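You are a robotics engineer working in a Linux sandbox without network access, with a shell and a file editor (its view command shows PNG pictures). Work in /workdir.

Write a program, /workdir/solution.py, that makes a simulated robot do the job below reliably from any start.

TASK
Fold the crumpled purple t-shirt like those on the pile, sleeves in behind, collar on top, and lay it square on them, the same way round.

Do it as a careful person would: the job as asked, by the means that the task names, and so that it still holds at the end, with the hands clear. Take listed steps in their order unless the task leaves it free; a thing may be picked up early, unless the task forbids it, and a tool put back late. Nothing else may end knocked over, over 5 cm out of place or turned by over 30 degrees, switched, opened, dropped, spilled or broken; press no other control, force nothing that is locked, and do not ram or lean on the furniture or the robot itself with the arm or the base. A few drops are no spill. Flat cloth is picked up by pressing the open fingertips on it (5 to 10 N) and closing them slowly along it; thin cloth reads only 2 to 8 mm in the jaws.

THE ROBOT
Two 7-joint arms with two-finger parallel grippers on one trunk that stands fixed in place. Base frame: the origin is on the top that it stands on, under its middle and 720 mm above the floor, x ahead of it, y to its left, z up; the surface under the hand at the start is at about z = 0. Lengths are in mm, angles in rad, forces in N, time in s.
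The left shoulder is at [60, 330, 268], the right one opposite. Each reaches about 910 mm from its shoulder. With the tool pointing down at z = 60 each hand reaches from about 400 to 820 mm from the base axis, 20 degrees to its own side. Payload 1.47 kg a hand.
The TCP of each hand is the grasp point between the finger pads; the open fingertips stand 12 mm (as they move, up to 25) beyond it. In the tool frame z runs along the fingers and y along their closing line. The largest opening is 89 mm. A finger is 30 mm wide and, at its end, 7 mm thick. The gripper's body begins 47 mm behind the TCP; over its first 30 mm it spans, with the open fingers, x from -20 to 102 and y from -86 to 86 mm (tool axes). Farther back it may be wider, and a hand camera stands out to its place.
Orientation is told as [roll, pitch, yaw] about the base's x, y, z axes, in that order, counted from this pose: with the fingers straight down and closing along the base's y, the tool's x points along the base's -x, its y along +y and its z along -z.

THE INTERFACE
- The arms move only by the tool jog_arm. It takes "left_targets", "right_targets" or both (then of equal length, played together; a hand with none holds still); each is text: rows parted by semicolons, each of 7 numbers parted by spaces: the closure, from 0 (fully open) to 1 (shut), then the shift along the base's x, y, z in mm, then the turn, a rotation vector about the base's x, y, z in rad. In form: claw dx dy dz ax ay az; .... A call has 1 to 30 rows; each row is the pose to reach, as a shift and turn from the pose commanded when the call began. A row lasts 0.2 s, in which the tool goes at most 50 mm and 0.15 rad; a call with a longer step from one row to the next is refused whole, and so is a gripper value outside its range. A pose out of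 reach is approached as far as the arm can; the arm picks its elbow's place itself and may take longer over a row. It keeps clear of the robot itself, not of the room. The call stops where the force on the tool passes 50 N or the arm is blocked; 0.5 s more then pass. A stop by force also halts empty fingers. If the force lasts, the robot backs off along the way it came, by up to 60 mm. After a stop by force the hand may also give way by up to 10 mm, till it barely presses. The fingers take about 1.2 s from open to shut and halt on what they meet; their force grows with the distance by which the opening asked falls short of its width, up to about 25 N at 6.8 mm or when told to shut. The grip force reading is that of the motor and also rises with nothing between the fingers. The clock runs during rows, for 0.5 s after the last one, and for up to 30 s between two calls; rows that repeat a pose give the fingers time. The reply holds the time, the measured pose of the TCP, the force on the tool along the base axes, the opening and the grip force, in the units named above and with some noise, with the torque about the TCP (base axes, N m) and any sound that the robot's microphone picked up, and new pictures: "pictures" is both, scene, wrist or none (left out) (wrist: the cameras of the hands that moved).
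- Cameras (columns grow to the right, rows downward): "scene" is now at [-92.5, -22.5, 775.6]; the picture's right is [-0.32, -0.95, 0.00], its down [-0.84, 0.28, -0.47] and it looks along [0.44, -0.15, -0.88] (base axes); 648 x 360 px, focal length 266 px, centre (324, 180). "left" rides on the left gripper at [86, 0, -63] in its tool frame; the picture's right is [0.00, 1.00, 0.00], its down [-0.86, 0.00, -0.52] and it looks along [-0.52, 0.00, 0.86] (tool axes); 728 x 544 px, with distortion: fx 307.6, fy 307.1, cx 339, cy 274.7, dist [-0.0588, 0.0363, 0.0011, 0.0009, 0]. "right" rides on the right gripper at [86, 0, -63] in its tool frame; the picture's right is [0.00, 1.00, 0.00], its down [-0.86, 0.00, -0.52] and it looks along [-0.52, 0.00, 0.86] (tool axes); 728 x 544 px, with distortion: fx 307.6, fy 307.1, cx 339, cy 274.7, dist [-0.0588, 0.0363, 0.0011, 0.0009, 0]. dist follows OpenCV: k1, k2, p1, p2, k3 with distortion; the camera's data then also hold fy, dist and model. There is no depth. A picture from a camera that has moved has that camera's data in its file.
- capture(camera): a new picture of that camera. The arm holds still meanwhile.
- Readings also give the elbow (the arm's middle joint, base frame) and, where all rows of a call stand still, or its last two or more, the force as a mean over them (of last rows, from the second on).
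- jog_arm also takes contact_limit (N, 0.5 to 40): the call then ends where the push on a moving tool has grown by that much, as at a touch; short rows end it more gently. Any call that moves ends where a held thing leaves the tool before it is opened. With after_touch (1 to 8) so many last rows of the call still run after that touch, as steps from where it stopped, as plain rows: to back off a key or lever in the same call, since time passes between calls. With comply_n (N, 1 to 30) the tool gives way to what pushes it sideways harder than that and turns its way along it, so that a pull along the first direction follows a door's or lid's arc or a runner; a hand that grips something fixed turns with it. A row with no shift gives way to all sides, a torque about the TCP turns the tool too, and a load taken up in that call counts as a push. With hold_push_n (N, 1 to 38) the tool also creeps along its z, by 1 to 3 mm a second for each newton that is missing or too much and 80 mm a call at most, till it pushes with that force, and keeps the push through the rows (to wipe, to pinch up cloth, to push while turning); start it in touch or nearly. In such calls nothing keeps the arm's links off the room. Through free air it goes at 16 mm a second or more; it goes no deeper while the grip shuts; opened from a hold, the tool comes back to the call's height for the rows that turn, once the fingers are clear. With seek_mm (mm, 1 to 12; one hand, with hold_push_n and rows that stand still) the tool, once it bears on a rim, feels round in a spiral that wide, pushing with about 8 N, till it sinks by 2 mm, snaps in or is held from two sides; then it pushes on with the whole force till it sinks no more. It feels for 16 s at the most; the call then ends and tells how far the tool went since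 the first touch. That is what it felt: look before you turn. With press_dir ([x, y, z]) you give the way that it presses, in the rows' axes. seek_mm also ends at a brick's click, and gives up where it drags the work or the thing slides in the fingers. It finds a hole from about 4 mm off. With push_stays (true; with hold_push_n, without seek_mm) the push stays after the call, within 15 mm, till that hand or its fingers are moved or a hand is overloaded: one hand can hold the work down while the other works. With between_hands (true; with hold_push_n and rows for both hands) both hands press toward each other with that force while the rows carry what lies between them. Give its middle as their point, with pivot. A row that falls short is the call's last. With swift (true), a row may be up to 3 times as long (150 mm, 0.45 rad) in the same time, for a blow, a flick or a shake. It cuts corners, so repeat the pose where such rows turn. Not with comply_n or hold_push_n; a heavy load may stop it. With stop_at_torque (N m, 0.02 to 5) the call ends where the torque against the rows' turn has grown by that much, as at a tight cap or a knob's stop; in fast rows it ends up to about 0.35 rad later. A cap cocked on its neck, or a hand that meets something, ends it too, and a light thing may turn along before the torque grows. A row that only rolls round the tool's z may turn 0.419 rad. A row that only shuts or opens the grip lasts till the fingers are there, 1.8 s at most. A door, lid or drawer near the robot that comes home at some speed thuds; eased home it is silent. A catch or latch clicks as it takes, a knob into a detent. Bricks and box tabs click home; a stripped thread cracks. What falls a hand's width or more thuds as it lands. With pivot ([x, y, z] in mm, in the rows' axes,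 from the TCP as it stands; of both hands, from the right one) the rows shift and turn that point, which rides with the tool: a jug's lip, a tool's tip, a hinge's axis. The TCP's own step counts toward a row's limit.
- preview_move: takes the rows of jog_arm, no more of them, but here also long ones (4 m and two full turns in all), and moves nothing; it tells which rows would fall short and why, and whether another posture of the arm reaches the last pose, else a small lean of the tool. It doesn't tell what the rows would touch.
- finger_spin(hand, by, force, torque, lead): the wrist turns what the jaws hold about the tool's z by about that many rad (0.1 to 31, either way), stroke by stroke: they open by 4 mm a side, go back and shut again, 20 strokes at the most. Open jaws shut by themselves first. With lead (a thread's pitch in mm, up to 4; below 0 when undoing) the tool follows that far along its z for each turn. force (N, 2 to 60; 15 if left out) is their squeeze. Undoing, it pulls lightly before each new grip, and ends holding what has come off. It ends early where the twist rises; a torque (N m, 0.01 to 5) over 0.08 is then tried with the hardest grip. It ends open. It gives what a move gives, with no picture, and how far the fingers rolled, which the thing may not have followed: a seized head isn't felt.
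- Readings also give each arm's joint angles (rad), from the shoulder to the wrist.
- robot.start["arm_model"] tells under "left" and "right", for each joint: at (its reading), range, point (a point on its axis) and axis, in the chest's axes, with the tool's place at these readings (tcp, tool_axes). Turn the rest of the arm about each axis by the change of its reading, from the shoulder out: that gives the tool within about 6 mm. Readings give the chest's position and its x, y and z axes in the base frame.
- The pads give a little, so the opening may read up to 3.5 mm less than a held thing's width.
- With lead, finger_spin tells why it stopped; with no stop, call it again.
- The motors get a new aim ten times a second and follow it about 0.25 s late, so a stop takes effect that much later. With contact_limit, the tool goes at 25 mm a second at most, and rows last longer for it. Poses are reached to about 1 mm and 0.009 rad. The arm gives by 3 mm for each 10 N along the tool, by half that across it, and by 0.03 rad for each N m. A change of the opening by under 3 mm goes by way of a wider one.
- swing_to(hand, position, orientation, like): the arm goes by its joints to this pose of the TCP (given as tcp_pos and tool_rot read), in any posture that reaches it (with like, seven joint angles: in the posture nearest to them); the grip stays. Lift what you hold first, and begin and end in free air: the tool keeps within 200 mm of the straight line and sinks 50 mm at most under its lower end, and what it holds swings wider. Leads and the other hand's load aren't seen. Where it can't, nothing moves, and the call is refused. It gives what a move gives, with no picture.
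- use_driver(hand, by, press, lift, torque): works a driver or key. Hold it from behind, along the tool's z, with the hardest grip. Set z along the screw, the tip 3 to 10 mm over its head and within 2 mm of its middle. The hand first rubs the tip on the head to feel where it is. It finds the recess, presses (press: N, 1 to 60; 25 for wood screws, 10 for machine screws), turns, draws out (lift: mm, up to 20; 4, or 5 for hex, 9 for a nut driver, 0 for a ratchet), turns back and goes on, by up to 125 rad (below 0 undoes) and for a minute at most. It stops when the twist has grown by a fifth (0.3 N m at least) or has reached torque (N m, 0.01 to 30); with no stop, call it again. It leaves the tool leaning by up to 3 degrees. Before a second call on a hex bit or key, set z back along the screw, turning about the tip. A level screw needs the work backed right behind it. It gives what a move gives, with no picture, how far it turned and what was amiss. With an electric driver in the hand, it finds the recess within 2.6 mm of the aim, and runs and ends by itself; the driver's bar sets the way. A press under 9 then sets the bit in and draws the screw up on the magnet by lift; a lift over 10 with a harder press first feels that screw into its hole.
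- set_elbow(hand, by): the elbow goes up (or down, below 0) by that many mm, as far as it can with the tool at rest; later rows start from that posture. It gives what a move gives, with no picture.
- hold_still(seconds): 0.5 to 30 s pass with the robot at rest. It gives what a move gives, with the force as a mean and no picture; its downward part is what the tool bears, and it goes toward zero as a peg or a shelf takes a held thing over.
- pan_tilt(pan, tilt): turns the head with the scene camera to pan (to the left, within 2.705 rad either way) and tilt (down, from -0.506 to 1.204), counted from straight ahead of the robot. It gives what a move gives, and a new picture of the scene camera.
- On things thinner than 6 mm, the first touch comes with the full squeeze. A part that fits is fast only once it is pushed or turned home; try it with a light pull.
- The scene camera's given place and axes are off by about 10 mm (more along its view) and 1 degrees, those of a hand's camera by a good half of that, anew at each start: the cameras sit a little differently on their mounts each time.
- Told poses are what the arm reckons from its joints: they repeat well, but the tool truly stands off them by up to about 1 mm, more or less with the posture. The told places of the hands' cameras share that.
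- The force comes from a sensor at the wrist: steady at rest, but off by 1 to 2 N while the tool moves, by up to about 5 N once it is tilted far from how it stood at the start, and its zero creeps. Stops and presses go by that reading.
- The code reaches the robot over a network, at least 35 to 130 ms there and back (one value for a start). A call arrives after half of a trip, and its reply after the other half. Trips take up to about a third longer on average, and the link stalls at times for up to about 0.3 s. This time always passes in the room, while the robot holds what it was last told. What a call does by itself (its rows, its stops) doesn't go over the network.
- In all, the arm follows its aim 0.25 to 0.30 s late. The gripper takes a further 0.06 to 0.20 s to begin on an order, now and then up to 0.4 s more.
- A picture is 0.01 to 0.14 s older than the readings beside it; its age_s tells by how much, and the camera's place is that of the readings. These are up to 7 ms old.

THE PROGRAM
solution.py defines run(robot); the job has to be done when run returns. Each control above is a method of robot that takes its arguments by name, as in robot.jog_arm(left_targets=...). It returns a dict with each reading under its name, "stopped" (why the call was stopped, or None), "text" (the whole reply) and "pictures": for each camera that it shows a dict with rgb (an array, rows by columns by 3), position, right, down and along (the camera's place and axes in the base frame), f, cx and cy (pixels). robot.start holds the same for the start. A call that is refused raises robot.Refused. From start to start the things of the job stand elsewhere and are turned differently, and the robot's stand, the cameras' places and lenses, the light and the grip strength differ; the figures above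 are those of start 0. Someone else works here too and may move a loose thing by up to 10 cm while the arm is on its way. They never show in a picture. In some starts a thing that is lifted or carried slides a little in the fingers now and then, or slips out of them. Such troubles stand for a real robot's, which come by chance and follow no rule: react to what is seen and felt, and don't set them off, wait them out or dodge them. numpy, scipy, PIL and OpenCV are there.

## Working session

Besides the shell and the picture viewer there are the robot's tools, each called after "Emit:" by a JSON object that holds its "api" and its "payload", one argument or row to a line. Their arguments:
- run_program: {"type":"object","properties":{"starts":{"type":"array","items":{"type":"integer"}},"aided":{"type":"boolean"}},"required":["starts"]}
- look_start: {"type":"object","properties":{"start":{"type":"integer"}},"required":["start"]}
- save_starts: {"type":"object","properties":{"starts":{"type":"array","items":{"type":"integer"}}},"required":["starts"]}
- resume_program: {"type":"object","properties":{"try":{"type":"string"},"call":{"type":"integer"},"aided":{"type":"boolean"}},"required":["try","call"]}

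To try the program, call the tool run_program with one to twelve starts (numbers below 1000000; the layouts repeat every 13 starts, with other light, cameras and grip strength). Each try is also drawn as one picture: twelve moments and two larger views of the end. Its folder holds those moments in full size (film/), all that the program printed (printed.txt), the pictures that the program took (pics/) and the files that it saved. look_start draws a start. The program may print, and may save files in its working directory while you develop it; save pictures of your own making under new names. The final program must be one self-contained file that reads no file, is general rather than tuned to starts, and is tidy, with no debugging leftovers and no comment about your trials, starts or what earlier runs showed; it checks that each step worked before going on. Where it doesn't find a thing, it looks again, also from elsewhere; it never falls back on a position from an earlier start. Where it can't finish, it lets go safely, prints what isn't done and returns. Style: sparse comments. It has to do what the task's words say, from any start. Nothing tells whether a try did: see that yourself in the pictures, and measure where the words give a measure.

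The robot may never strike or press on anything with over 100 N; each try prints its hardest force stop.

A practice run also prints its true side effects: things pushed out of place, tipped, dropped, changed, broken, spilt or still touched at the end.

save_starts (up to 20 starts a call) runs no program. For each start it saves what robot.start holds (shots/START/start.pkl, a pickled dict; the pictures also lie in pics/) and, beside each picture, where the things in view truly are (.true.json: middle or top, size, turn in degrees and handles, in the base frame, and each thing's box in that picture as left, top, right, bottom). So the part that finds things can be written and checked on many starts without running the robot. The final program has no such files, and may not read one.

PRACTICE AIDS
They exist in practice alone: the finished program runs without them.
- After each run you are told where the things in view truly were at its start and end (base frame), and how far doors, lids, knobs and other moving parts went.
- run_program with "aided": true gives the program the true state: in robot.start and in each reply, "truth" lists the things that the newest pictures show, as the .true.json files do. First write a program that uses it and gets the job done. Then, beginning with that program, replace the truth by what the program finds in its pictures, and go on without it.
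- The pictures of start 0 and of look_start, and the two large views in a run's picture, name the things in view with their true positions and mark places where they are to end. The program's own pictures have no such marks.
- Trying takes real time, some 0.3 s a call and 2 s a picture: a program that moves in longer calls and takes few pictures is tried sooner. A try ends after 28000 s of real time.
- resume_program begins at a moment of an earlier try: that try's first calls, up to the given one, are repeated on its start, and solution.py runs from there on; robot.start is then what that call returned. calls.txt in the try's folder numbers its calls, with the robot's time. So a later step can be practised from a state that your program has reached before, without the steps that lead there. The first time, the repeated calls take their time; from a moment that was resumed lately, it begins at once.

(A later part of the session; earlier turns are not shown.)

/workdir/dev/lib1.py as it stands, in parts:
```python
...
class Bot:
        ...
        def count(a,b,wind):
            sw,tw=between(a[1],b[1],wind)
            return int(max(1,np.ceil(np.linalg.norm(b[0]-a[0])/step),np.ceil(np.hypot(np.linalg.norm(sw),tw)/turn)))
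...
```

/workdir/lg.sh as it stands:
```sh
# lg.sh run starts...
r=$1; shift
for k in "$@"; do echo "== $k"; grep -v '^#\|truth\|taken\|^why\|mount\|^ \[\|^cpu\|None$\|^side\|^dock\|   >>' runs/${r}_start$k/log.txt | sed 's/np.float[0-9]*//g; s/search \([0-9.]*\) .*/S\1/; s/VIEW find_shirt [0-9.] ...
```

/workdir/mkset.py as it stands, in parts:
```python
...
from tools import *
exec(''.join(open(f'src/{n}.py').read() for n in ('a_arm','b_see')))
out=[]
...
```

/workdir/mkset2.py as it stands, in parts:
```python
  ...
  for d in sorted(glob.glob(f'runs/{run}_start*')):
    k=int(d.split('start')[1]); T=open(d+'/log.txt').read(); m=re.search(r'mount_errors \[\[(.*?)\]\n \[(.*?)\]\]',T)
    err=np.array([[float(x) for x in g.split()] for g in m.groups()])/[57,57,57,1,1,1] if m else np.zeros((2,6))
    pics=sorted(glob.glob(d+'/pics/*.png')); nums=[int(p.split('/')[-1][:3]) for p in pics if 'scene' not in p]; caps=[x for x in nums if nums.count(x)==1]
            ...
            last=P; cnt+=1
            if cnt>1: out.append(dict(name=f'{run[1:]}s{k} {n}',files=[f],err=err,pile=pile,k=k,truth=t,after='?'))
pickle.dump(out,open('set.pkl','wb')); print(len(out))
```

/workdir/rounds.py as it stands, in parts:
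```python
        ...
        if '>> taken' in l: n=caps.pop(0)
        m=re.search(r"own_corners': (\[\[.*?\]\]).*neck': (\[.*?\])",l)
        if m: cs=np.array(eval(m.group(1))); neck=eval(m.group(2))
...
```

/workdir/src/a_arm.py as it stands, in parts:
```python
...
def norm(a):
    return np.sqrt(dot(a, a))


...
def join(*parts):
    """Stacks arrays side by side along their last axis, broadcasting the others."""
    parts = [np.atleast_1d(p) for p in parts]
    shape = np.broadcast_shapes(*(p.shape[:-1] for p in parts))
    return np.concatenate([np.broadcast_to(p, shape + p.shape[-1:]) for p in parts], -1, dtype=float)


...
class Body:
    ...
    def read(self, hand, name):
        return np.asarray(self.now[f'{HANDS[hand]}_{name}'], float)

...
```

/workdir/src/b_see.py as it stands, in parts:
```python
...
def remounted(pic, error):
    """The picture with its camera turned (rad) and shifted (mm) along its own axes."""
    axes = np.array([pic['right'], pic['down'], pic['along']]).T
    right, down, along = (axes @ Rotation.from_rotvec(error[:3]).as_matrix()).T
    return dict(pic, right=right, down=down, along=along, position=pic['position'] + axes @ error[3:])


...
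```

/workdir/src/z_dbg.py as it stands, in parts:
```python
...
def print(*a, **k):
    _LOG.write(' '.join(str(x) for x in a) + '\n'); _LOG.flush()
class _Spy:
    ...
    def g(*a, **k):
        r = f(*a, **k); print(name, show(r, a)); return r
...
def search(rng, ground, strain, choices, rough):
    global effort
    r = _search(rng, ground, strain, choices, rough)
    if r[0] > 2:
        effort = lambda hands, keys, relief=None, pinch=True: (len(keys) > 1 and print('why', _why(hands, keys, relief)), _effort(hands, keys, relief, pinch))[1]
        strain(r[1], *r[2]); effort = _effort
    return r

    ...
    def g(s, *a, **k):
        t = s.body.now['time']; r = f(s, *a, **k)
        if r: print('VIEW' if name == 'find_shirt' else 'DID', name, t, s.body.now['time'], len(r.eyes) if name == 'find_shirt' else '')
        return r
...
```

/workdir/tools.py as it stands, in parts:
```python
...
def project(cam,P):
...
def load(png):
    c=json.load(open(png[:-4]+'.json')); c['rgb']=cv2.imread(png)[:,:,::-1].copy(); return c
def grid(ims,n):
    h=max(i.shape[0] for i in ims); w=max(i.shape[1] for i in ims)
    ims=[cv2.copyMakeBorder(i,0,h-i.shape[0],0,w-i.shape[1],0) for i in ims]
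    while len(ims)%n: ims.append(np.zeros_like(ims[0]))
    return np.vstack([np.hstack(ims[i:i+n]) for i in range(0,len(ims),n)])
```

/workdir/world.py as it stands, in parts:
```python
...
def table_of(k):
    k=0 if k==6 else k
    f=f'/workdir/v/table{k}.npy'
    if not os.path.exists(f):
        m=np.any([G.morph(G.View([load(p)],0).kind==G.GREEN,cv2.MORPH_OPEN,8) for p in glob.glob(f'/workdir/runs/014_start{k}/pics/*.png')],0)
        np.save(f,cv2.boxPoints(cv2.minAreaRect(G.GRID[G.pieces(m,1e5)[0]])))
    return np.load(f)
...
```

View /workdir/v/a.png

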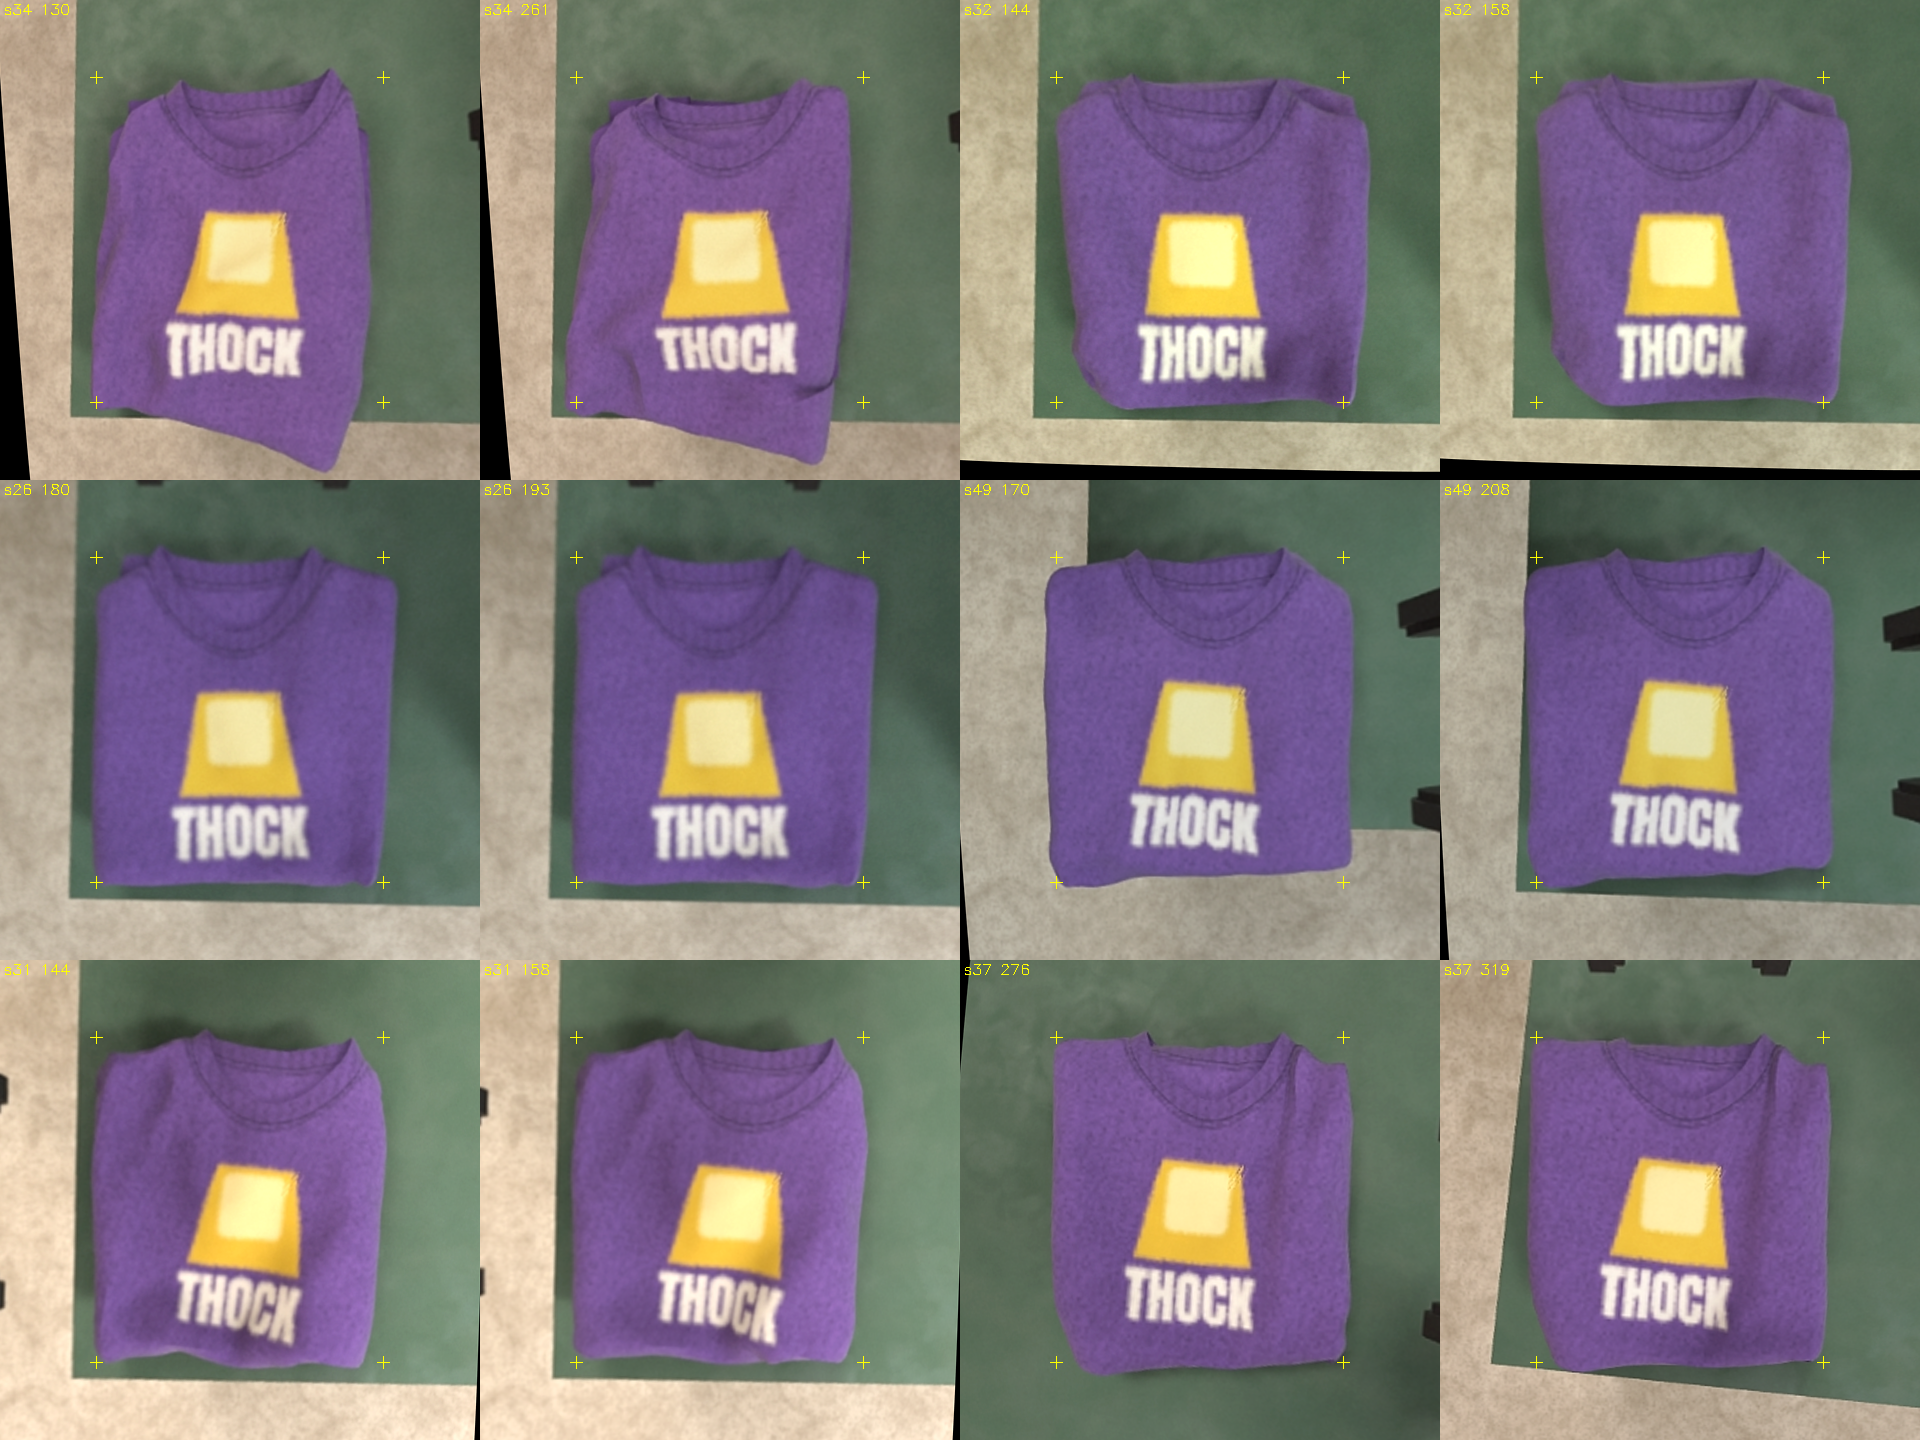

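```bash
cd /workdir && sed -n 143,176p runs/020_start34/log.txt | cut -c1-420; sed -n 343,370p runs/020_start34/log.txt | cut -c1-420; ls runs/020_start34 runs/020_start34/film; grep -h "^side" runs/0{16,19}_start{8,21,34}/log.txt; ls runs | grep -E "start(8|21|34|47)$"
```

```text
#82 swing_to real 2 t=198.7 L [339.8, 430.3, 355.6] g30.8 F[-0.1, -0.6, 0.2] q3=-0.02 q7=-0.34 R [352.4, -150.9, 195.0] g30.8 F[0.0, 0.5, 0.0] q3=0.56 q7=1.80 
#83 swing_to real 6 t=204.1 L [340.1, 429.9, 355.3] g30.8 F[0.2, -0.1, -0.2] q3=-0.02 q7=-0.34 R [335.7, -5.4, 402.1] g30.8 F[0.4, 0.1, -0.1] q3=0.26 q7=-2.36 
   >> taken
   truth {'own_corners': [[156.0, -161.0, 12.0], [169.0, 163.0, 2.0], [213.0, 178.0, 2.0], [293.0, -177.0, 1.0]], 'neck': [127.0, -11.0, 2.0], 'lies_open': 0.48, 'top_z': 38.0, 'corners': [[160.0, 187.0, 32.0], [156.0, -161.0, 12.0], [322.0, -212.0, 13.0], [348.0, 185.0, 2.0]]}
   truth pile [569.0, -66.0, 31.0] 136.0
VIEW find_shirt 196.6 204.1 1
half -248.59438873044596 7.619869787903146 2.7682784141748016 -178.28541442272672 189.7705655602206 -208.4808247377483 221.3289397542461
#85 swing_to real 3 t=207.3 L [340.2, 429.9, 355.3] g30.8 F[0.0, -0.4, -0.2] q3=-0.02 q7=-0.34 R [423.3, -3.8, 345.7] g30.8 F[0.0, 0.2, -0.3] q3=0.06 q7=-0.46 
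#86 swing_to real 3 t=210.3 L [340.2, 429.9, 355.3] g30.8 F[0.3, -0.2, -0.4] q3=-0.02 q7=-0.34 R [516.0, -23.6, 288.0] g30.8 F[-0.1, 0.3, 0.0] q3=-0.07 q7=1.46 
   >> taken
   truth {'own_corners': [[156.0, -161.0, 12.0], [169.0, 163.0, 2.0], [213.0, 178.0, 2.0], [293.0, -177.0, 1.0]], 'neck': [127.0, -11.0, 2.0], 'lies_open': 0.48, 'top_z': 38.0, 'corners': [[160.0, 187.0, 32.0], [156.0, -161.0, 12.0], [322.0, -212.0, 13.0], [348.0, 185.0, 2.0]]}
   truth pile [569.0, -66.0, 31.0] 136.0
   truth pile [573.0, -67.0, 10.0] 134.0
side [21.25 11.71 21.08 10.65  5.19 11.2   7.7  11.25 20.73  9.79 20.88 10.36  0.85 10.54  1.01 10.45]
#88 swing_to real 2 t=212.2 L [339.8, 429.8, 355.3] g30.8 F[0.1, -0.2, -0.2] q3=-0.02 q7=-0.34 R [296.6, -29.0, 240.8] g30.8 F[-0.2, 0.4, 0.2] q3=0.01 q7=1.45 
#89 swing_to real 1 t=213.6 L [339.8, 429.8, 355.3] g30.8 F[0.0, -0.2, 0.3] q3=-0.01 q7=-0.34 R [134.2, -124.6, 194.8] g30.8 F[0.3, 0.3, 0.4] q3=0.04 q7=1.40 
#90 swing_to real 1 t=215.3 L [466.4, 206.8, 274.9] g30.8 F[0.3, -0.1, -0.2] q3=0.04 q7=0.30 R [134.2, -124.9, 194.6] g30.8 F[0.1, 0.5, 0.2] q3=0.03 q7=1.40 
#91 swing_to real 2 t=217.5 L [393.3, -106.7, 194.5] g30.8 F[0.4, -0.3, -0.4] q3=0.02 q7=0.86 R [134.2, -124.3, 194.6] g30.8 F[-0.1, 0.5, 0.1] q3=0.04 q7=1.40 
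   >> taken
   truth {'own_corners': [[156.0, -161.0, 12.0], [169.0, 163.0, 2.0], [213.0, 178.0, 2.0], [293.0, -177.0, 1.0]], 'neck': [127.0, -11.0, 2.0], 'lies_open': 0.48, 'top_z': 38.0, 'corners': [[160.0, 187.0, 32.0], [156.0, -161.0, 12.0], [322.0, -212.0, 13.0], [348.0, 185.0, 2.0]]}
   truth pile [569.0, -66.0, 31.0] 136.0
   truth pile [573.0, -67.0, 10.0] 134.0
#93 jog_arm real 5 t=219.7 L [357.4, -111.1, 29.8] g52.8 F[0.2, -0.3, 1.5] q3=0.06 q7=0.84 R [169.3, -122.4, 30.4] g53.2 F[0.2, 0.3, 3.4] q3=0.03 q7=1.52 
#94 jog_arm real 41 t=223.1 L [357.7, -112.4, 31.1] g6.5 F[0.4, -0.1, 6.3] q3=0.06 q7=0.84 R [169.4, -121.6, 31.0] g1.9 F[0.0, 2.1, 5.1] q3=0.03 q7=1.51 
#95 jog_arm real 72 t=230.2 L [656.9, -15.2, 455.4] g5.7 F[0.0, -1.4, -0.6] q3=-0.13 q7=1.10 R [540.3, -160.3, 462.8] g1.9 F[0.3, 0.4, 0.0] q3=-1.46 q7=-0.27 
#96 jog_arm real 59 t=235.6 L [695.9, -48.4, 80.2] g5.7 F[0.3, -0.4, 1.1] q3=-0.07 q7=0.95 R [570.7, -188.7, 80.8] g1.9 F[0.1, 0.6, -0.1] q3=-2.20 q7=-0.19 
#97 jog_arm real 16 t=237.0 L [696.0, -48.6, 80.6] g31.5 F[0.6, -0.9, 1.9] q3=-0.07 q7=0.95 R [571.1, -188.6, 80.8] g30.8 F[0.1, 0.6, 0.1] q3=-2.21 q7=-0.18 
#98 jog_arm real 10 t=238.4 L [695.0, -47.6, 190.8] g31.5 F[-0.2, -0.6, 0.0] q3=-0.10 q7=1.02 R [570.4, -189.0, 194.6] g30.8 F[0.3, 0.1, 0.0] q3=-1.89 q7=-0.38 
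DID fold_sides 204.1 238.4 
#99 swing_to real 1 t=239.8 L [636.0, 189.4, 246.4] g31.5 F[0.1, -0.1, 0.0] q3=0.00 q7=0.54 R [570.7, -187.9, 194.5] g30.8 F[0.2, 0.6, 0.1] q3=-1.89 q7=-0.37 
#100 swing_to real 2 t=241.2 L [505.1, 354.4, 300.7] g31.5 F[0.1, -0.1, 0.1] q3=-0.01 q7=0.09 R [570.9, -188.4, 194.5] g30.8 F[0.3, 0.7, -0.1] q3=-1.89 q7=-0.37 
#101 swing_to real 1 t=242.7 L [339.5, 429.9, 355.2] g31.5 F[-0.2, -0.5, 0.3] q3=-0.01 q7=-0.33 R [570.7, -187.9, 194.4] g30.8 F[0.1, 0.5, 0.2] q3=-1.89 q7=-0.37 
#102 swing_to real 2 t=245.6 L [339.5, 429.9, 355.1] g31.5 F[0.0, 0.0, 0.0] q3=-0.01 q7=-0.33 R [515.9, -24.6, 338.3] g30.8 F[0.0, 0.2, 0.3] q3=0.00 q7=1.44 
   >> taken
half -265.1214444183144 -2.0207123224852723 5.730992049345716 -161.33167076419352 171.5082529476637 -196.28374612282963 215.91226770396761
#201 swing_to real 2 t=490.4 L [340.0, 430.5, 354.9] g30.4 F[0.2, -0.7, 0.3] q3=-0.01 q7=-0.33 R [427.5, -23.4, 351.8] g31.2 F[0.4, -0.1, 0.2] q3=0.06 q7=-0.42 
#202 swing_to real 2 t=493.3 L [340.1, 430.5, 354.9] g30.4 F[0.3, -0.3, 0.0] q3=-0.01 q7=-0.33 R [515.6, -24.3, 288.1] g31.2 F[0.0, 0.3, 0.4] q3=-0.03 q7=1.46 
   >> taken
   truth {'own_corners': [[181.0, -186.0, 2.0], [258.0, 136.0, 2.0], [235.0, 152.0, 17.0], [238.0, -167.0, 5.0]], 'neck': [151.0, -20.0, 2.0], 'lies_open': 0.47, 'top_z': 33.0, 'corners': [[237.0, 187.0, 22.0], [191.0, -204.0, 10.0], [372.0, -203.0, 11.0], [418.0, 111.0, 20.0]]}
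   truth pile [569.0, -66.0, 31.0] 136.0
   truth pile [573.0, -67.0, 10.0] 134.0
side [21.19 10.96 20.69 10.43  1.9  11.52  3.91 11.56 20.86 10.09 20.83 10.51  0.83 11.47  1.69 11.46]
#204 swing_to real 1 t=495.2 L [340.0, 430.3, 354.9] g30.4 F[0.2, -0.7, 0.3] q3=-0.01 q7=-0.33 R [285.7, -18.5, 241.4] g31.2 F[0.1, 0.1, 0.4] q3=-0.02 q7=1.61 
#205 swing_to real 1 t=496.7 L [340.0, 430.3, 355.0] g30.4 F[0.3, -0.4, 0.6] q3=-0.01 q7=-0.33 R [119.4, -116.2, 194.4] g31.2 F[0.5, 0.5, -0.2] q3=0.04 q7=1.70 
#206 swing_to real 1 t=498.8 L [454.5, 291.2, 301.3] g30.4 F[0.2, -0.3, 0.3] q3=0.01 q7=0.05 R [119.6, -116.0, 194.6] g31.2 F[0.2, 0.4, 0.3] q3=0.04 q7=1.70 
#207 swing_to real 1 t=500.8 L [485.2, 76.2, 248.2] g30.4 F[0.1, 0.3, 0.1] q3=0.03 q7=0.40 R [119.6, -116.0, 194.6] g31.2 F[0.1, 0.0, 0.3] q3=0.04 q7=1.70 
#208 swing_to real 1 t=502.9 L [391.0, -163.0, 194.8] g30.4 F[-0.1, -0.1, 0.2] q3=0.02 q7=0.73 R [119.7, -115.8, 194.7] g31.2 F[0.1, 0.2, 0.4] q3=0.04 q7=1.69 
   >> taken
   truth {'own_corners': [[181.0, -186.0, 2.0], [258.0, 136.0, 2.0], [235.0, 152.0, 17.0], [238.0, -167.0, 5.0]], 'neck': [151.0, -20.0, 2.0], 'lies_open': 0.47, 'top_z': 33.0, 'corners': [[237.0, 187.0, 22.0], [191.0, -204.0, 10.0], [372.0, -203.0, 11.0], [418.0, 111.0, 20.0]]}
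   truth pile [569.0, -66.0, 31.0] 136.0
   truth pile [573.0, -67.0, 10.0] 134.0
#210 jog_arm real 7 t=505.8 L [354.8, -159.2, 29.3] g53.6 F[0.3, 0.2, 0.8] q3=0.04 q7=0.72 R [154.1, -123.1, 29.6] g53.2 F[0.1, 0.2, 0.3] q3=0.03 q7=1.79 
#211 jog_arm real 24 t=509.6 L [354.6, -160.7, 30.3] g6.8 F[0.3, -0.5, 6.2] q3=0.05 q7=0.72 R [155.3, -121.1, 28.5] g1.5 F[0.0, -0.2, 6.6] q3=0.03 q7=1.79 
#212 jog_arm real 36 t=515.8 L [661.2, -10.0, 456.1] g6.1 F[0.6, -0.4, -0.6] q3=-0.20 q7=1.10 R [531.4, -167.0, 463.3] g1.5 F[0.4, 0.0, -0.1] q3=-1.36 q7=-0.14 
#213 jog_arm real 37 t=521.0 L [698.9, -46.4, 80.7] g6.1 F[-0.3, 0.2, 1.0] q3=-0.12 q7=0.97 R [562.5, -195.3, 81.7] g1.5 F[0.3, 0.3, 0.3] q3=-2.00 q7=-0.02 
#214 jog_arm real 13 t=522.4 L [698.5, -46.7, 80.6] g30.8 F[0.3, -0.7, 0.6] q3=-0.12 q7=0.97 R [562.1, -195.7, 81.5] g31.2 F[0.3, 0.0, 0.3] q3=-2.00 q7=-0.02 
#215 jog_arm real 10 t=523.9 L [697.5, -46.1, 192.1] g30.8 F[0.2, -0.7, 0.5] q3=-0.15 q7=1.03 R [562.0, -194.9, 195.0] g31.5 F[0.4, 0.1, 0.1] q3=-1.67 q7=-0.14 
DID fold_sides 487.1 523.9 
#216 swing_to real 1 t=525.3 L [637.0, 190.5, 246.9] g30.8 F[0.2, -0.2, 0.5] q3=-0.01 q7=0.56 R [562.1, -194.7, 194.7] g31.5 F[0.4, 0.2, 0.3] q3=-1.67 q7=-0.14 
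#217 swing_to real 2 t=527.4 L [506.3, 354.1, 300.9] g30.8 F[0.3, -0.1, 0.4] q3=0.00 q7=0.10 R [562.2, -195.3, 194.6] g31.5 F[0.2, 0.1, 0.1] q3=-1.67 q7=-0.14 
#218 swing_to real 1 t=529.4 L [340.5, 429.6, 355.1] g30.8 F[0.1, -0.4, 0.0] q3=-0.01 q7=-0.33 R [562.2, -195.3, 194.6] g31.5 F[0.2, 0.2, 0.4] q3=-1.67 q7=-0.14 
#219 swing_to real 2 t=532.1 L [340.4, 429.7, 355.0] g30.8 F[0.1, -0.5, 0.5] q3=-0.01 q7=-0.33 R [515.8, -22.4, 338.2] g31.5 F[0.2, 0.2, 0.2] q3=-0.00 q7=1.44 
runs/020_start34:
calls.txt
film
film.png
log.txt
pics
printed.txt
solution.py

runs/020_start34/film:
00_0s.png
01_18s.png
02_59s.png
03_85s.png
04_117s.png
05_155s.png
06_220s.png
07_281s.png
08_349s.png
09_439s.png
10_611s.png
11_684s.png
side [10.98 21.31 10.56 11.32  0.86 11.31 10.56 20.86 10.53 11.3   0.82 11.25]
side [21.36 11.12 20.96 10.52  3.71 11.1   5.95 11.13 20.76 10.33 20.07 10.38  0.93 10.53  1.05 10.44]
014_start8
015_start8
016_start8
019_start21
020_start34grep: runs/016_start21/log.txt: No such file or directory
grep: runs/016_start34/log.txt: No such file or directory
grep: runs/019_start8/log.txt: No such file or directory
grep: runs/019_start34/log.txt: No such file or directory
```

```bash
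cd /workdir && cat > sides.py <<'E'
import glob,re,sys,numpy as np
for d in sorted(glob.glob('runs/0*_start*')):
    if d[5:8]<'014': continue
    try: L=open(d+'/log.txt').read().split('\n')
    except: continue
    for i,l in enumerate(L):
        if l.startswith('side '):
            half=[x for x in L[:i] if x.startswith('half')][-1].split()[1:]
            tr=[x for x in L[:i] if 'own_corners' in x]
            js=[x for x in L[i:i+60] if 'jog_arm' in x][:5]
            if len(js)<5: continue
            P=[re.findall(r'[LR] (\[.*?\]) g(\S+) F\S+ \S+ \S+ q3=(\S+)',j) for j in js]
            p=np.array([eval(x[0])[:2] for x in P[1]]); g=[x[1] for x in P[1]]; q3=[x[2] for x in P[3]]
            s=''
            if tr:
                t=eval(tr[-1].strip()[6:]); neck=np.array(t['neck'][:2]); c=int(np.argmin(np.linalg.norm(p-neck,axis=1)))
                u=p[c]-p[1-c]; u/=np.linalg.norm(u); H=np.array(t['own_corners'])[:2,:2]; H=H[np.argsort(np.linalg.norm(H-p[c],axis=1))]
                s=f'gap collar {g[c]} fold {g[1-c]} hem beyond pinch {((H-p[c])@u).round()}'
            ins=[x for x in L[i:] if x.startswith('inspect')]
            print(d[5:].ljust(13),np.round([float(x) for x in half[:3]]),s,q3,re.sub(r'\[\[.*','',ins[0])[8:] if ins else '')
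E
python sides.py
```

```text
015_start1    [-223.   11.    7.] gap collar 0.0 fold 7.7 hem beyond pinch [ -21. -128.] ['0.03', '0.01'] 
015_start12   [-224.    8.    2.] gap collar 7.1 fold 6.9 hem beyond pinch [39.  9.] ['0.64', '-0.21'] [-138.77 -136.26] [ 99.55 108.7 ] [(array([-47.27, -32.31]), np.float64(0.07622156460553065))]
015_start4    [-225.    5.    2.] gap collar 6.9 fold 7.5 hem beyond pinch [25. 35.] ['-1.09', '0.48'] [-102.75 -126.21] [141.04 133.73] [(array([ 61.43, -31.28]), np.float64(-0.07858558972676599))]
016_start1    [-258.    3.    1.] gap collar 7.1 fold 8.0 hem beyond pinch [-16.  -1.] ['-0.71', '0.38'] [-111.43 -134.04] [116.61 128.58] [(array([ -5.41, -15.95]), np.float64(0.0983548895517985))]
016_start12   [-256.   -1.    1.] gap collar 6.9 fold 6.0 hem beyond pinch [  3. -12.] ['0.46', '-0.12'] [-111.65 -141.6 ] [111.29 122.44] [(array([  1.85, -20.5 ]), np.float64(0.052010634734925176))]
016_start2    [-254.    1.    2.] gap collar 6.9 fold 7.1 hem beyond pinch [-19. -29.] ['-0.72', '0.33'] [-120.01 -133.78] [104.09 130.47] [(array([-3.61, -9.42]), np.float64(0.0719786508878073))]
016_start5    [-252.    1.    1.] gap collar 7.7 fold 6.5 hem beyond pinch [9. 8.] ['0.56', '-0.12'] [-108.75 -148.39] [113.68 122.39] [(array([ -4.12, -23.47]), np.float64(0.049790894190470336))]
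016_start8    [-256.    2.    3.] gap collar 6.0 fold 6.5 hem beyond pinch [ -3. -21.] ['-0.11', '-2.05'] [-114.59 -136.76] [111.36 120.49] [(array([  2.36, -15.77]), np.float64(0.04617718378702795))]
016_start9    [-222.   -2.    2.] gap collar 4.0 fold 4.4 hem beyond pinch [-69.  33.] ['0.27', '-0.25'] [-119.19 -134.41] [115.28 128.  ] [(array([  0.7 , -16.76]), np.float64(-0.05821818431218473))]
016_start9    [-255.    4.    2.] gap collar 6.0 fold 6.8 hem beyond pinch [-18. -23.] ['-0.49', '0.34'] [-119.19 -134.41] [115.28 128.  ] [(array([  0.7 , -16.76]), np.float64(-0.05821818431218473))]
018_start1    [-258.    3.    1.]  ['-0.69', '0.37'] 
019_start15   [-241.    9.    2.] gap collar 6.8 fold 7.3 hem beyond pinch [-7. 18.] ['-0.42', '0.37'] [-121.21 -141.37] [ 98.98 114.98] 
019_start17   [-243.   11.    1.] gap collar 6.7 fold 5.9 hem beyond pinch [ 4. 40.] ['-1.12', '0.38'] [ -99.95 -130.93] [110.93 124.56] 
019_start18   [-241.   12.    2.] gap collar 6.8 fold 5.6 hem beyond pinch [ 27. -34.] ['0.30', '-0.32'] 
019_start19   [-238.    9.    2.] gap collar 7.5 fold 7.5 hem beyond pinch [18. 38.] ['-0.56', '0.74'] [ -96.49 -130.1 ] [109.78 121.99] 
019_start20   [-256.   -3.    3.] gap collar 6.0 fold 6.0 hem beyond pinch [-42. -28.] ['-1.01', '0.26'] [-115.25 -126.71] [106.18 125.8 ] 
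019_start21   [-248.    4.    3.] gap collar 6.4 fold 7.3 hem beyond pinch [ 25. -14.] ['-0.05', '-0.85'] [-114.72 -144.51] [104.93 118.64] 
019_start24   [-234.   17.    1.] gap collar 6.8 fold 6.0 hem beyond pinch [50. 53.] ['-1.09', '0.39'] [-106.74 -128.92] [111.91 123.04] 
019_start3    [-249.    2.    2.] gap collar 7.1 fold 6.1 hem beyond pinch [ 5. -1.] ['-1.14', '0.16'] [-113.35 -132.38] [ 96.35 123.41] 
020_start155  [-248.    6.    1.] gap collar 5.9 fold 7.3 hem beyond pinch [-8. 13.] ['0.85', '-0.22'] [-112.3  -128.66] [114.67 129.98] 
020_start22   [-245.    5.    1.] gap collar 7.3 fold 6.8 hem beyond pinch [28. 19.] ['-0.59', '0.29'] [-115.  -126.1] [101.21 131.59] 
020_start26   [-244.   12.    2.] gap collar 52.8 fold 53.5 hem beyond pinch [-27.  38.] ['-0.56', '0.79'] [-112.36 -128.62] [110.48 126.86] 
020_start27   [-242.    6.    1.] gap collar 7.2 fold 6.4 hem beyond pinch [ 7. 28.] ['-1.10', '0.39'] [ -99.39 -118.63] [109.96 123.88] 
020_start31   [-243.    6.    2.] gap collar 5.6 fold 6.3 hem beyond pinch [-24.  30.] ['0.81', '-0.21'] [-113.81 -125.23] [104.2  124.33] 
020_start32   [-239.   12.    1.] gap collar 53.1 fold 53.1 hem beyond pinch [-5. 38.] ['-0.55', '0.77'] [-109.49 -128.32] [122.34 117.7 ] 
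020_start34   [-249.    8.    3.] gap collar 1.9 fold 6.5 hem beyond pinch [ 15. -13.] ['-0.07', '-2.20'] [-109.03 -173.33] [ 96.77 125.09] 
020_start34   [-265.   -2.    6.] gap collar 1.5 fold 6.8 hem beyond pinch [-38. -51.] ['-0.12', '-2.00'] [-113.66 -165.72] [ 95.69 118.54] 
020_start36   [-257.    0.    8.] gap collar 7.2 fold 7.2 hem beyond pinch [ -14. -265.] ['0.06', '0.03'] 
020_start36   [-258.   -3.    8.] gap collar 5.9 fold 4.0 hem beyond pinch [ -28. -279.] ['-0.05', '0.34'] 
020_start37   [-248.    1.    4.] gap collar 6.7 fold 6.7 hem beyond pinch [-29. -25.] ['-0.97', '0.36'] [-109.89 -130.29] [111.94 123.21] 
020_start42   [-242.    4.    4.] gap collar 7.6 fold 6.5 hem beyond pinch [-6. -2.] ['-0.16', '-0.76'] [-118.92 -125.08] [111.33 121.95] 
020_start49   [-244.    1.    8.] gap collar 6.7 fold 5.9 hem beyond pinch [-26.  -9.] ['-0.13', '-0.85'] [-115.95 -125.95] [113.12 124.86] 
```

```bash
cd /workdir && cat tools.py | head -40; cat big.py; sh lg.sh 020 36 29
```

```text
import numpy as np, cv2, pickle, json
def project(cam,P):
    P=np.asarray(P,float); d=P-np.asarray(cam['position'])
    x=d@np.asarray(cam['right']); y=d@np.asarray(cam['down']); z=d@np.asarray(cam['along'])
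    zz=np.maximum(z,1e-6); x=x/zz; y=y/zz
    ok=z>1
    if 'dist' in cam:
        k1,k2,p1,p2,k3=cam['dist']; r2=x*x+y*y; ok&=r2<3
        q=1+k1*r2+k2*r2*r2+k3*r2**3
        x,y=x*q+2*p1*x*y+p2*(r2+2*x*x), y*q+p1*(r2+2*y*y)+2*p2*x*y
    u=cam['f']*x+cam['cx']; v=cam.get('fy',cam['f'])*y+cam['cy']
    return np.stack([np.where(ok,u,-1e4),np.where(ok,v,-1e4)],-1)
def top(cam,x0=-300,x1=900,y0=-700,y1=800,res=2.,z=0):
    xs=np.arange(x1,x0,-res); ys=np.arange(y1,y0,-res)
    X,Y=np.meshgrid(xs,ys,indexing='ij')
    uv=project(cam,np.stack([X,Y,X*0+z],-1)).astype(np.float32)
    return cv2.remap(cam['rgb'],uv[...,0],uv[...,1],cv2.INTER_LINEAR)
def load(png):
    c=json.load(open(png[:-4]+'.json')); c['rgb']=cv2.imread(png)[:,:,::-1].copy(); return c
def grid(ims,n):
    h=max(i.shape[0] for i in ims); w=max(i.shape[1] for i in ims)
    ims=[cv2.copyMakeBorder(i,0,h-i.shape[0],0,w-i.shape[1],0) for i in ims]
    while len(ims)%n: ims.append(np.zeros_like(ims[0]))
    return np.vstack([np.hstack(ims[i:i+n]) for i in range(0,len(ims),n)])
import sys,pickle
from trec import *
S=pickle.load(open('set.pkl','rb')); ims=[]
for e in S:
    if e['name'] not in sys.argv[2].split(','): continue
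    v,pics,pile,table=make(e)
    c=GRID[v.cloth]; c=(c.min(0)+c.max(0))/2; R=300; res=1
    im=top(pics[0],c[0]-R,c[0]+R,c[1]-R,c[1]+R,res,6)[:,:,::-1].copy()
    ims.append(np.clip(im*1.5,0,255).astype(np.uint8))
cv2.imwrite(sys.argv[1],grid(ims,3))
== 36
|V 59.7 1|MAKE_ROOM
V 106.3 1|S2.43|S1.06|TRAIL
V 146.5 1|face 0.47 [-164.46  179.26] [0.24]|S4.68|SPREAD
V 196.9 2|half -161.79 0.10 133.60 -152.00 159.06 -157.98 217.16|face 0.09 [-120.81  177.29] [0.]|shoulders [ 233. -109.] -165|S2.98|FLATTEN
V 243.4 2|half -272.34 -10.10 66.95 -158.29 162.67 -181.76 260.42|face 0.42 [-153.69  171.18] [0.]|S4.40|FOLD_HALF
V 278.6 1|half -240.45 10.03 8.71 -173.21 184.59 -185.94 217.94|face 0.15 [0. 0.] [0.22]|shoulders [ 99. -21.] -167|S2.94|FLATTEN
V 328.5 2|half -257.12 0.48 8.41 -170.32 196.85 -191.33 235.02|face 0.00 [0. 0.] [0.]|face 0.17 [-126.65  185.06] [0.24]|shoulders [61.  4.] -167|S3.40|FLATTEN
V 385.4 2|half -258.23 -3.30 8.20 -172.43 191.25 -201.71 228.87|face 0.00 [0. 0.] [0.]|face 0.17 [-147.47  184.95] [0.29]|S3.30|SPREAD
V 430.1 1|face 0.00 [0. 0.] [0.]|S0.64|S0.49|TRAIL
V 469.8 1|half -177.91 22.04 14.86 -239.23 198.40 -262.16 247.97|face 0.00 [0. 0.] [0.]|S4.89|SPREAD
V 514.8 1|S3.37|SPREAD
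V 560.8 1|S0.75|S0.49|TRAIL
V 605.5 1|face 0.01 [0. 0.] [0.]|S4.78|SPREAD
V 646.1 1|S3.79|SPREAD|Not done: the shirt is not folded|

== 29
|V 52.5 1|MAKE_ROOM
V 93.1 1|S1.17|S0.71|TRAIL
V 137.8 1|half -202.46 3.13 2.99 -258.44 200.46 -258.44 252.07|face 0.11 [0. 0.] [0.47]|shoulders [357. 130.] -13|S2.91|FLATTEN
V 178.3 1|face 0.02 [0. 0.] [0.]|face 0.34 [-87.55 169.8 ] [0.22]|S2.52|SPREAD
V 217.2 2|face 0.01 [0. 0.] [0.]|face 0.52 [-173.23  174.26] [0.]|S3.20|FOLD_HALF
V 255.3 1|half -276.64 6.01 3.36 -192.34 179.89 -236.25 207.64|face 0.29 [-186.21  172.46] [0.31]|shoulders [388. -85.] -17|S2.87|SPREAD
V 296.0 2|face 0.88 [-170.48  176.22] [0.]|S3.51|FOLD_HALF
V 334.2 1|half -262.62 5.48 1.96 -183.86 181.69 -233.48 244.19|face 0.20 [-178.79  186.08] [0.31]|S0.39|S0.48|TRAIL
V 370.8 1|S2.88|SPREAD
V 405.8 1|shoulders [310. 112.] 145|S3.51|FLATTEN
V 444.4 1|half -364.49 20.60 48.69 -96.66 135.71 -167.08 163.32|face 0.16 [-145.17  140.1 ] [0.1]|S2.61|SPREAD
V 488.2 1|face 0.12 [-84.52 167.71] [0.14]|S0.17|S0.70|TRAIL
V 521.1 1|half -230.13 -72.30 6.40 -151.26 284.60 -157.75 323.60|face 0.17 [-42.52 123.43] [0.37]|S3.12|SPREAD
V 557.4 1|face 0.07 [0. 0.] [0.]|S2.72|SPREAD|Not done: the shirt is not folded|
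```

```bash
cd /workdir && cat > pinches.py <<'E'
import sys,re,glob
from tools import *
# pinches.py out run starts kinds [R res]: view before each step of these kinds with the pinch spots, and the view after it
out,run=sys.argv[1],sys.argv[2]; ims=[]; kinds=sys.argv[4].split(','); R=int(sys.argv[5]) if len(sys.argv)>5 else 330; res=float(sys.argv[6]) if len(sys.argv)>6 else 1.4
exec(''.join(open(f'src/{n}.py').read() for n in ('a_arm','b_see')))
def rect(pic,c):
    u=np.arange(R,-R,-res); X,Y=np.meshgrid(c[0]+u,c[1]+u,indexing='ij')
    im=cv2.remap(pic['rgb'],project(pic,np.dstack([X,Y,X*0+6]).astype(np.float32)),None,cv2.INTER_CUBIC)[:,:,::-1]
    return np.clip(im*1.3,0,255).astype(np.uint8)
for k in sys.argv[3].split(','):
    r=run
    if ':' in k: r,k=k.split(':')
    d=f'runs/{r}_start{k}'; T=open(d+'/log.txt').read(); m=re.search(r'mount_errors \[\[(.*?)\]\n \[(.*?)\]\]',T)
    err=np.array([[float(x) for x in g.split()] for g in m.groups()])/[57,57,57,1,1,1]
    pics=sorted(glob.glob(d+'/pics/*.png')); nums=[int(p.split('/')[-1][:3]) for p in pics if 'scene' not in p]; caps=[x for x in nums if nums.count(x)==1]
    cs=None; pend=None; got=[]
    for l in T.split('\n'):
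        if '>> taken' in l: got.append(caps.pop(0))
        m=re.search(r"own_corners': (\[\[.*?\]\]).*neck': (\[.*?\])",l)
        if m: cs=np.array(eval(m.group(1))+[eval(m.group(2))])
        if 'jog_arm' in l: js.append([(np.array(eval(a)),float(g)) for a,g in re.findall(r'[LR] (\[.*?\]) g(\S+)',l)]) if 'js' in globals() else 0
        if l.startswith('VIEW'):
            n=got[-int(l.split()[-1])]; f=[p for p in pics if int(p.split('/')[-1][:3])==n][-1]; pic=remounted(load(f),err[int('right' in f)])
            c=cs[:4,:2].mean(0) if cs is not None else np.array([330,0.]); im=rect(pic,c); js=[]
            px=lambda p,c=c:(int((c[1]+R-p[1])/res),int((c[0]+R-p[0])/res))
            if cs is not None:
                for p,t in zip(cs,'HHSSN'): cv2.putText(im,t,(px(p)[0]-4,px(p)[1]+4),0,0.45,(255,255,255),1)
            cv2.putText(im,f's{k} {n}',(3,14),0,0.5,(0,255,255),1)
            if pend is not None:
                a=im.copy()
                for p,g in pend: cv2.circle(a,px(p),5,(255,255,0),1)
                if len(sys.argv)<=7: ims.append(a)
                pend=None
        if l.startswith('DID') and l.split()[1] in kinds:
            j=[i for i,x in enumerate(js) if any(g<12 and p[2]<45 and g>0.3 for p,g in x)]
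            j=[i for i in j if all(g<12 for p,g in js[i])] or j
            for p,g in js[j[0]]:
                cv2.circle(im,px(p),4,(0,0,255),-1); cv2.putText(im,str(g),px(p+[8,-8,0]),0,0.5,(0,255,255),1)
            cv2.putText(im,l.split()[1],(3,32),0,0.5,(0,255,255),1); ims.append(im); pend=js[-2]
cv2.imwrite(out,grid(ims,4)); print(len(ims))
E
python pinches.py v/a.png 020 34,42,49,016:8,019:21,37,31 fold_sides 280 1.2 x
```

```text
8
```

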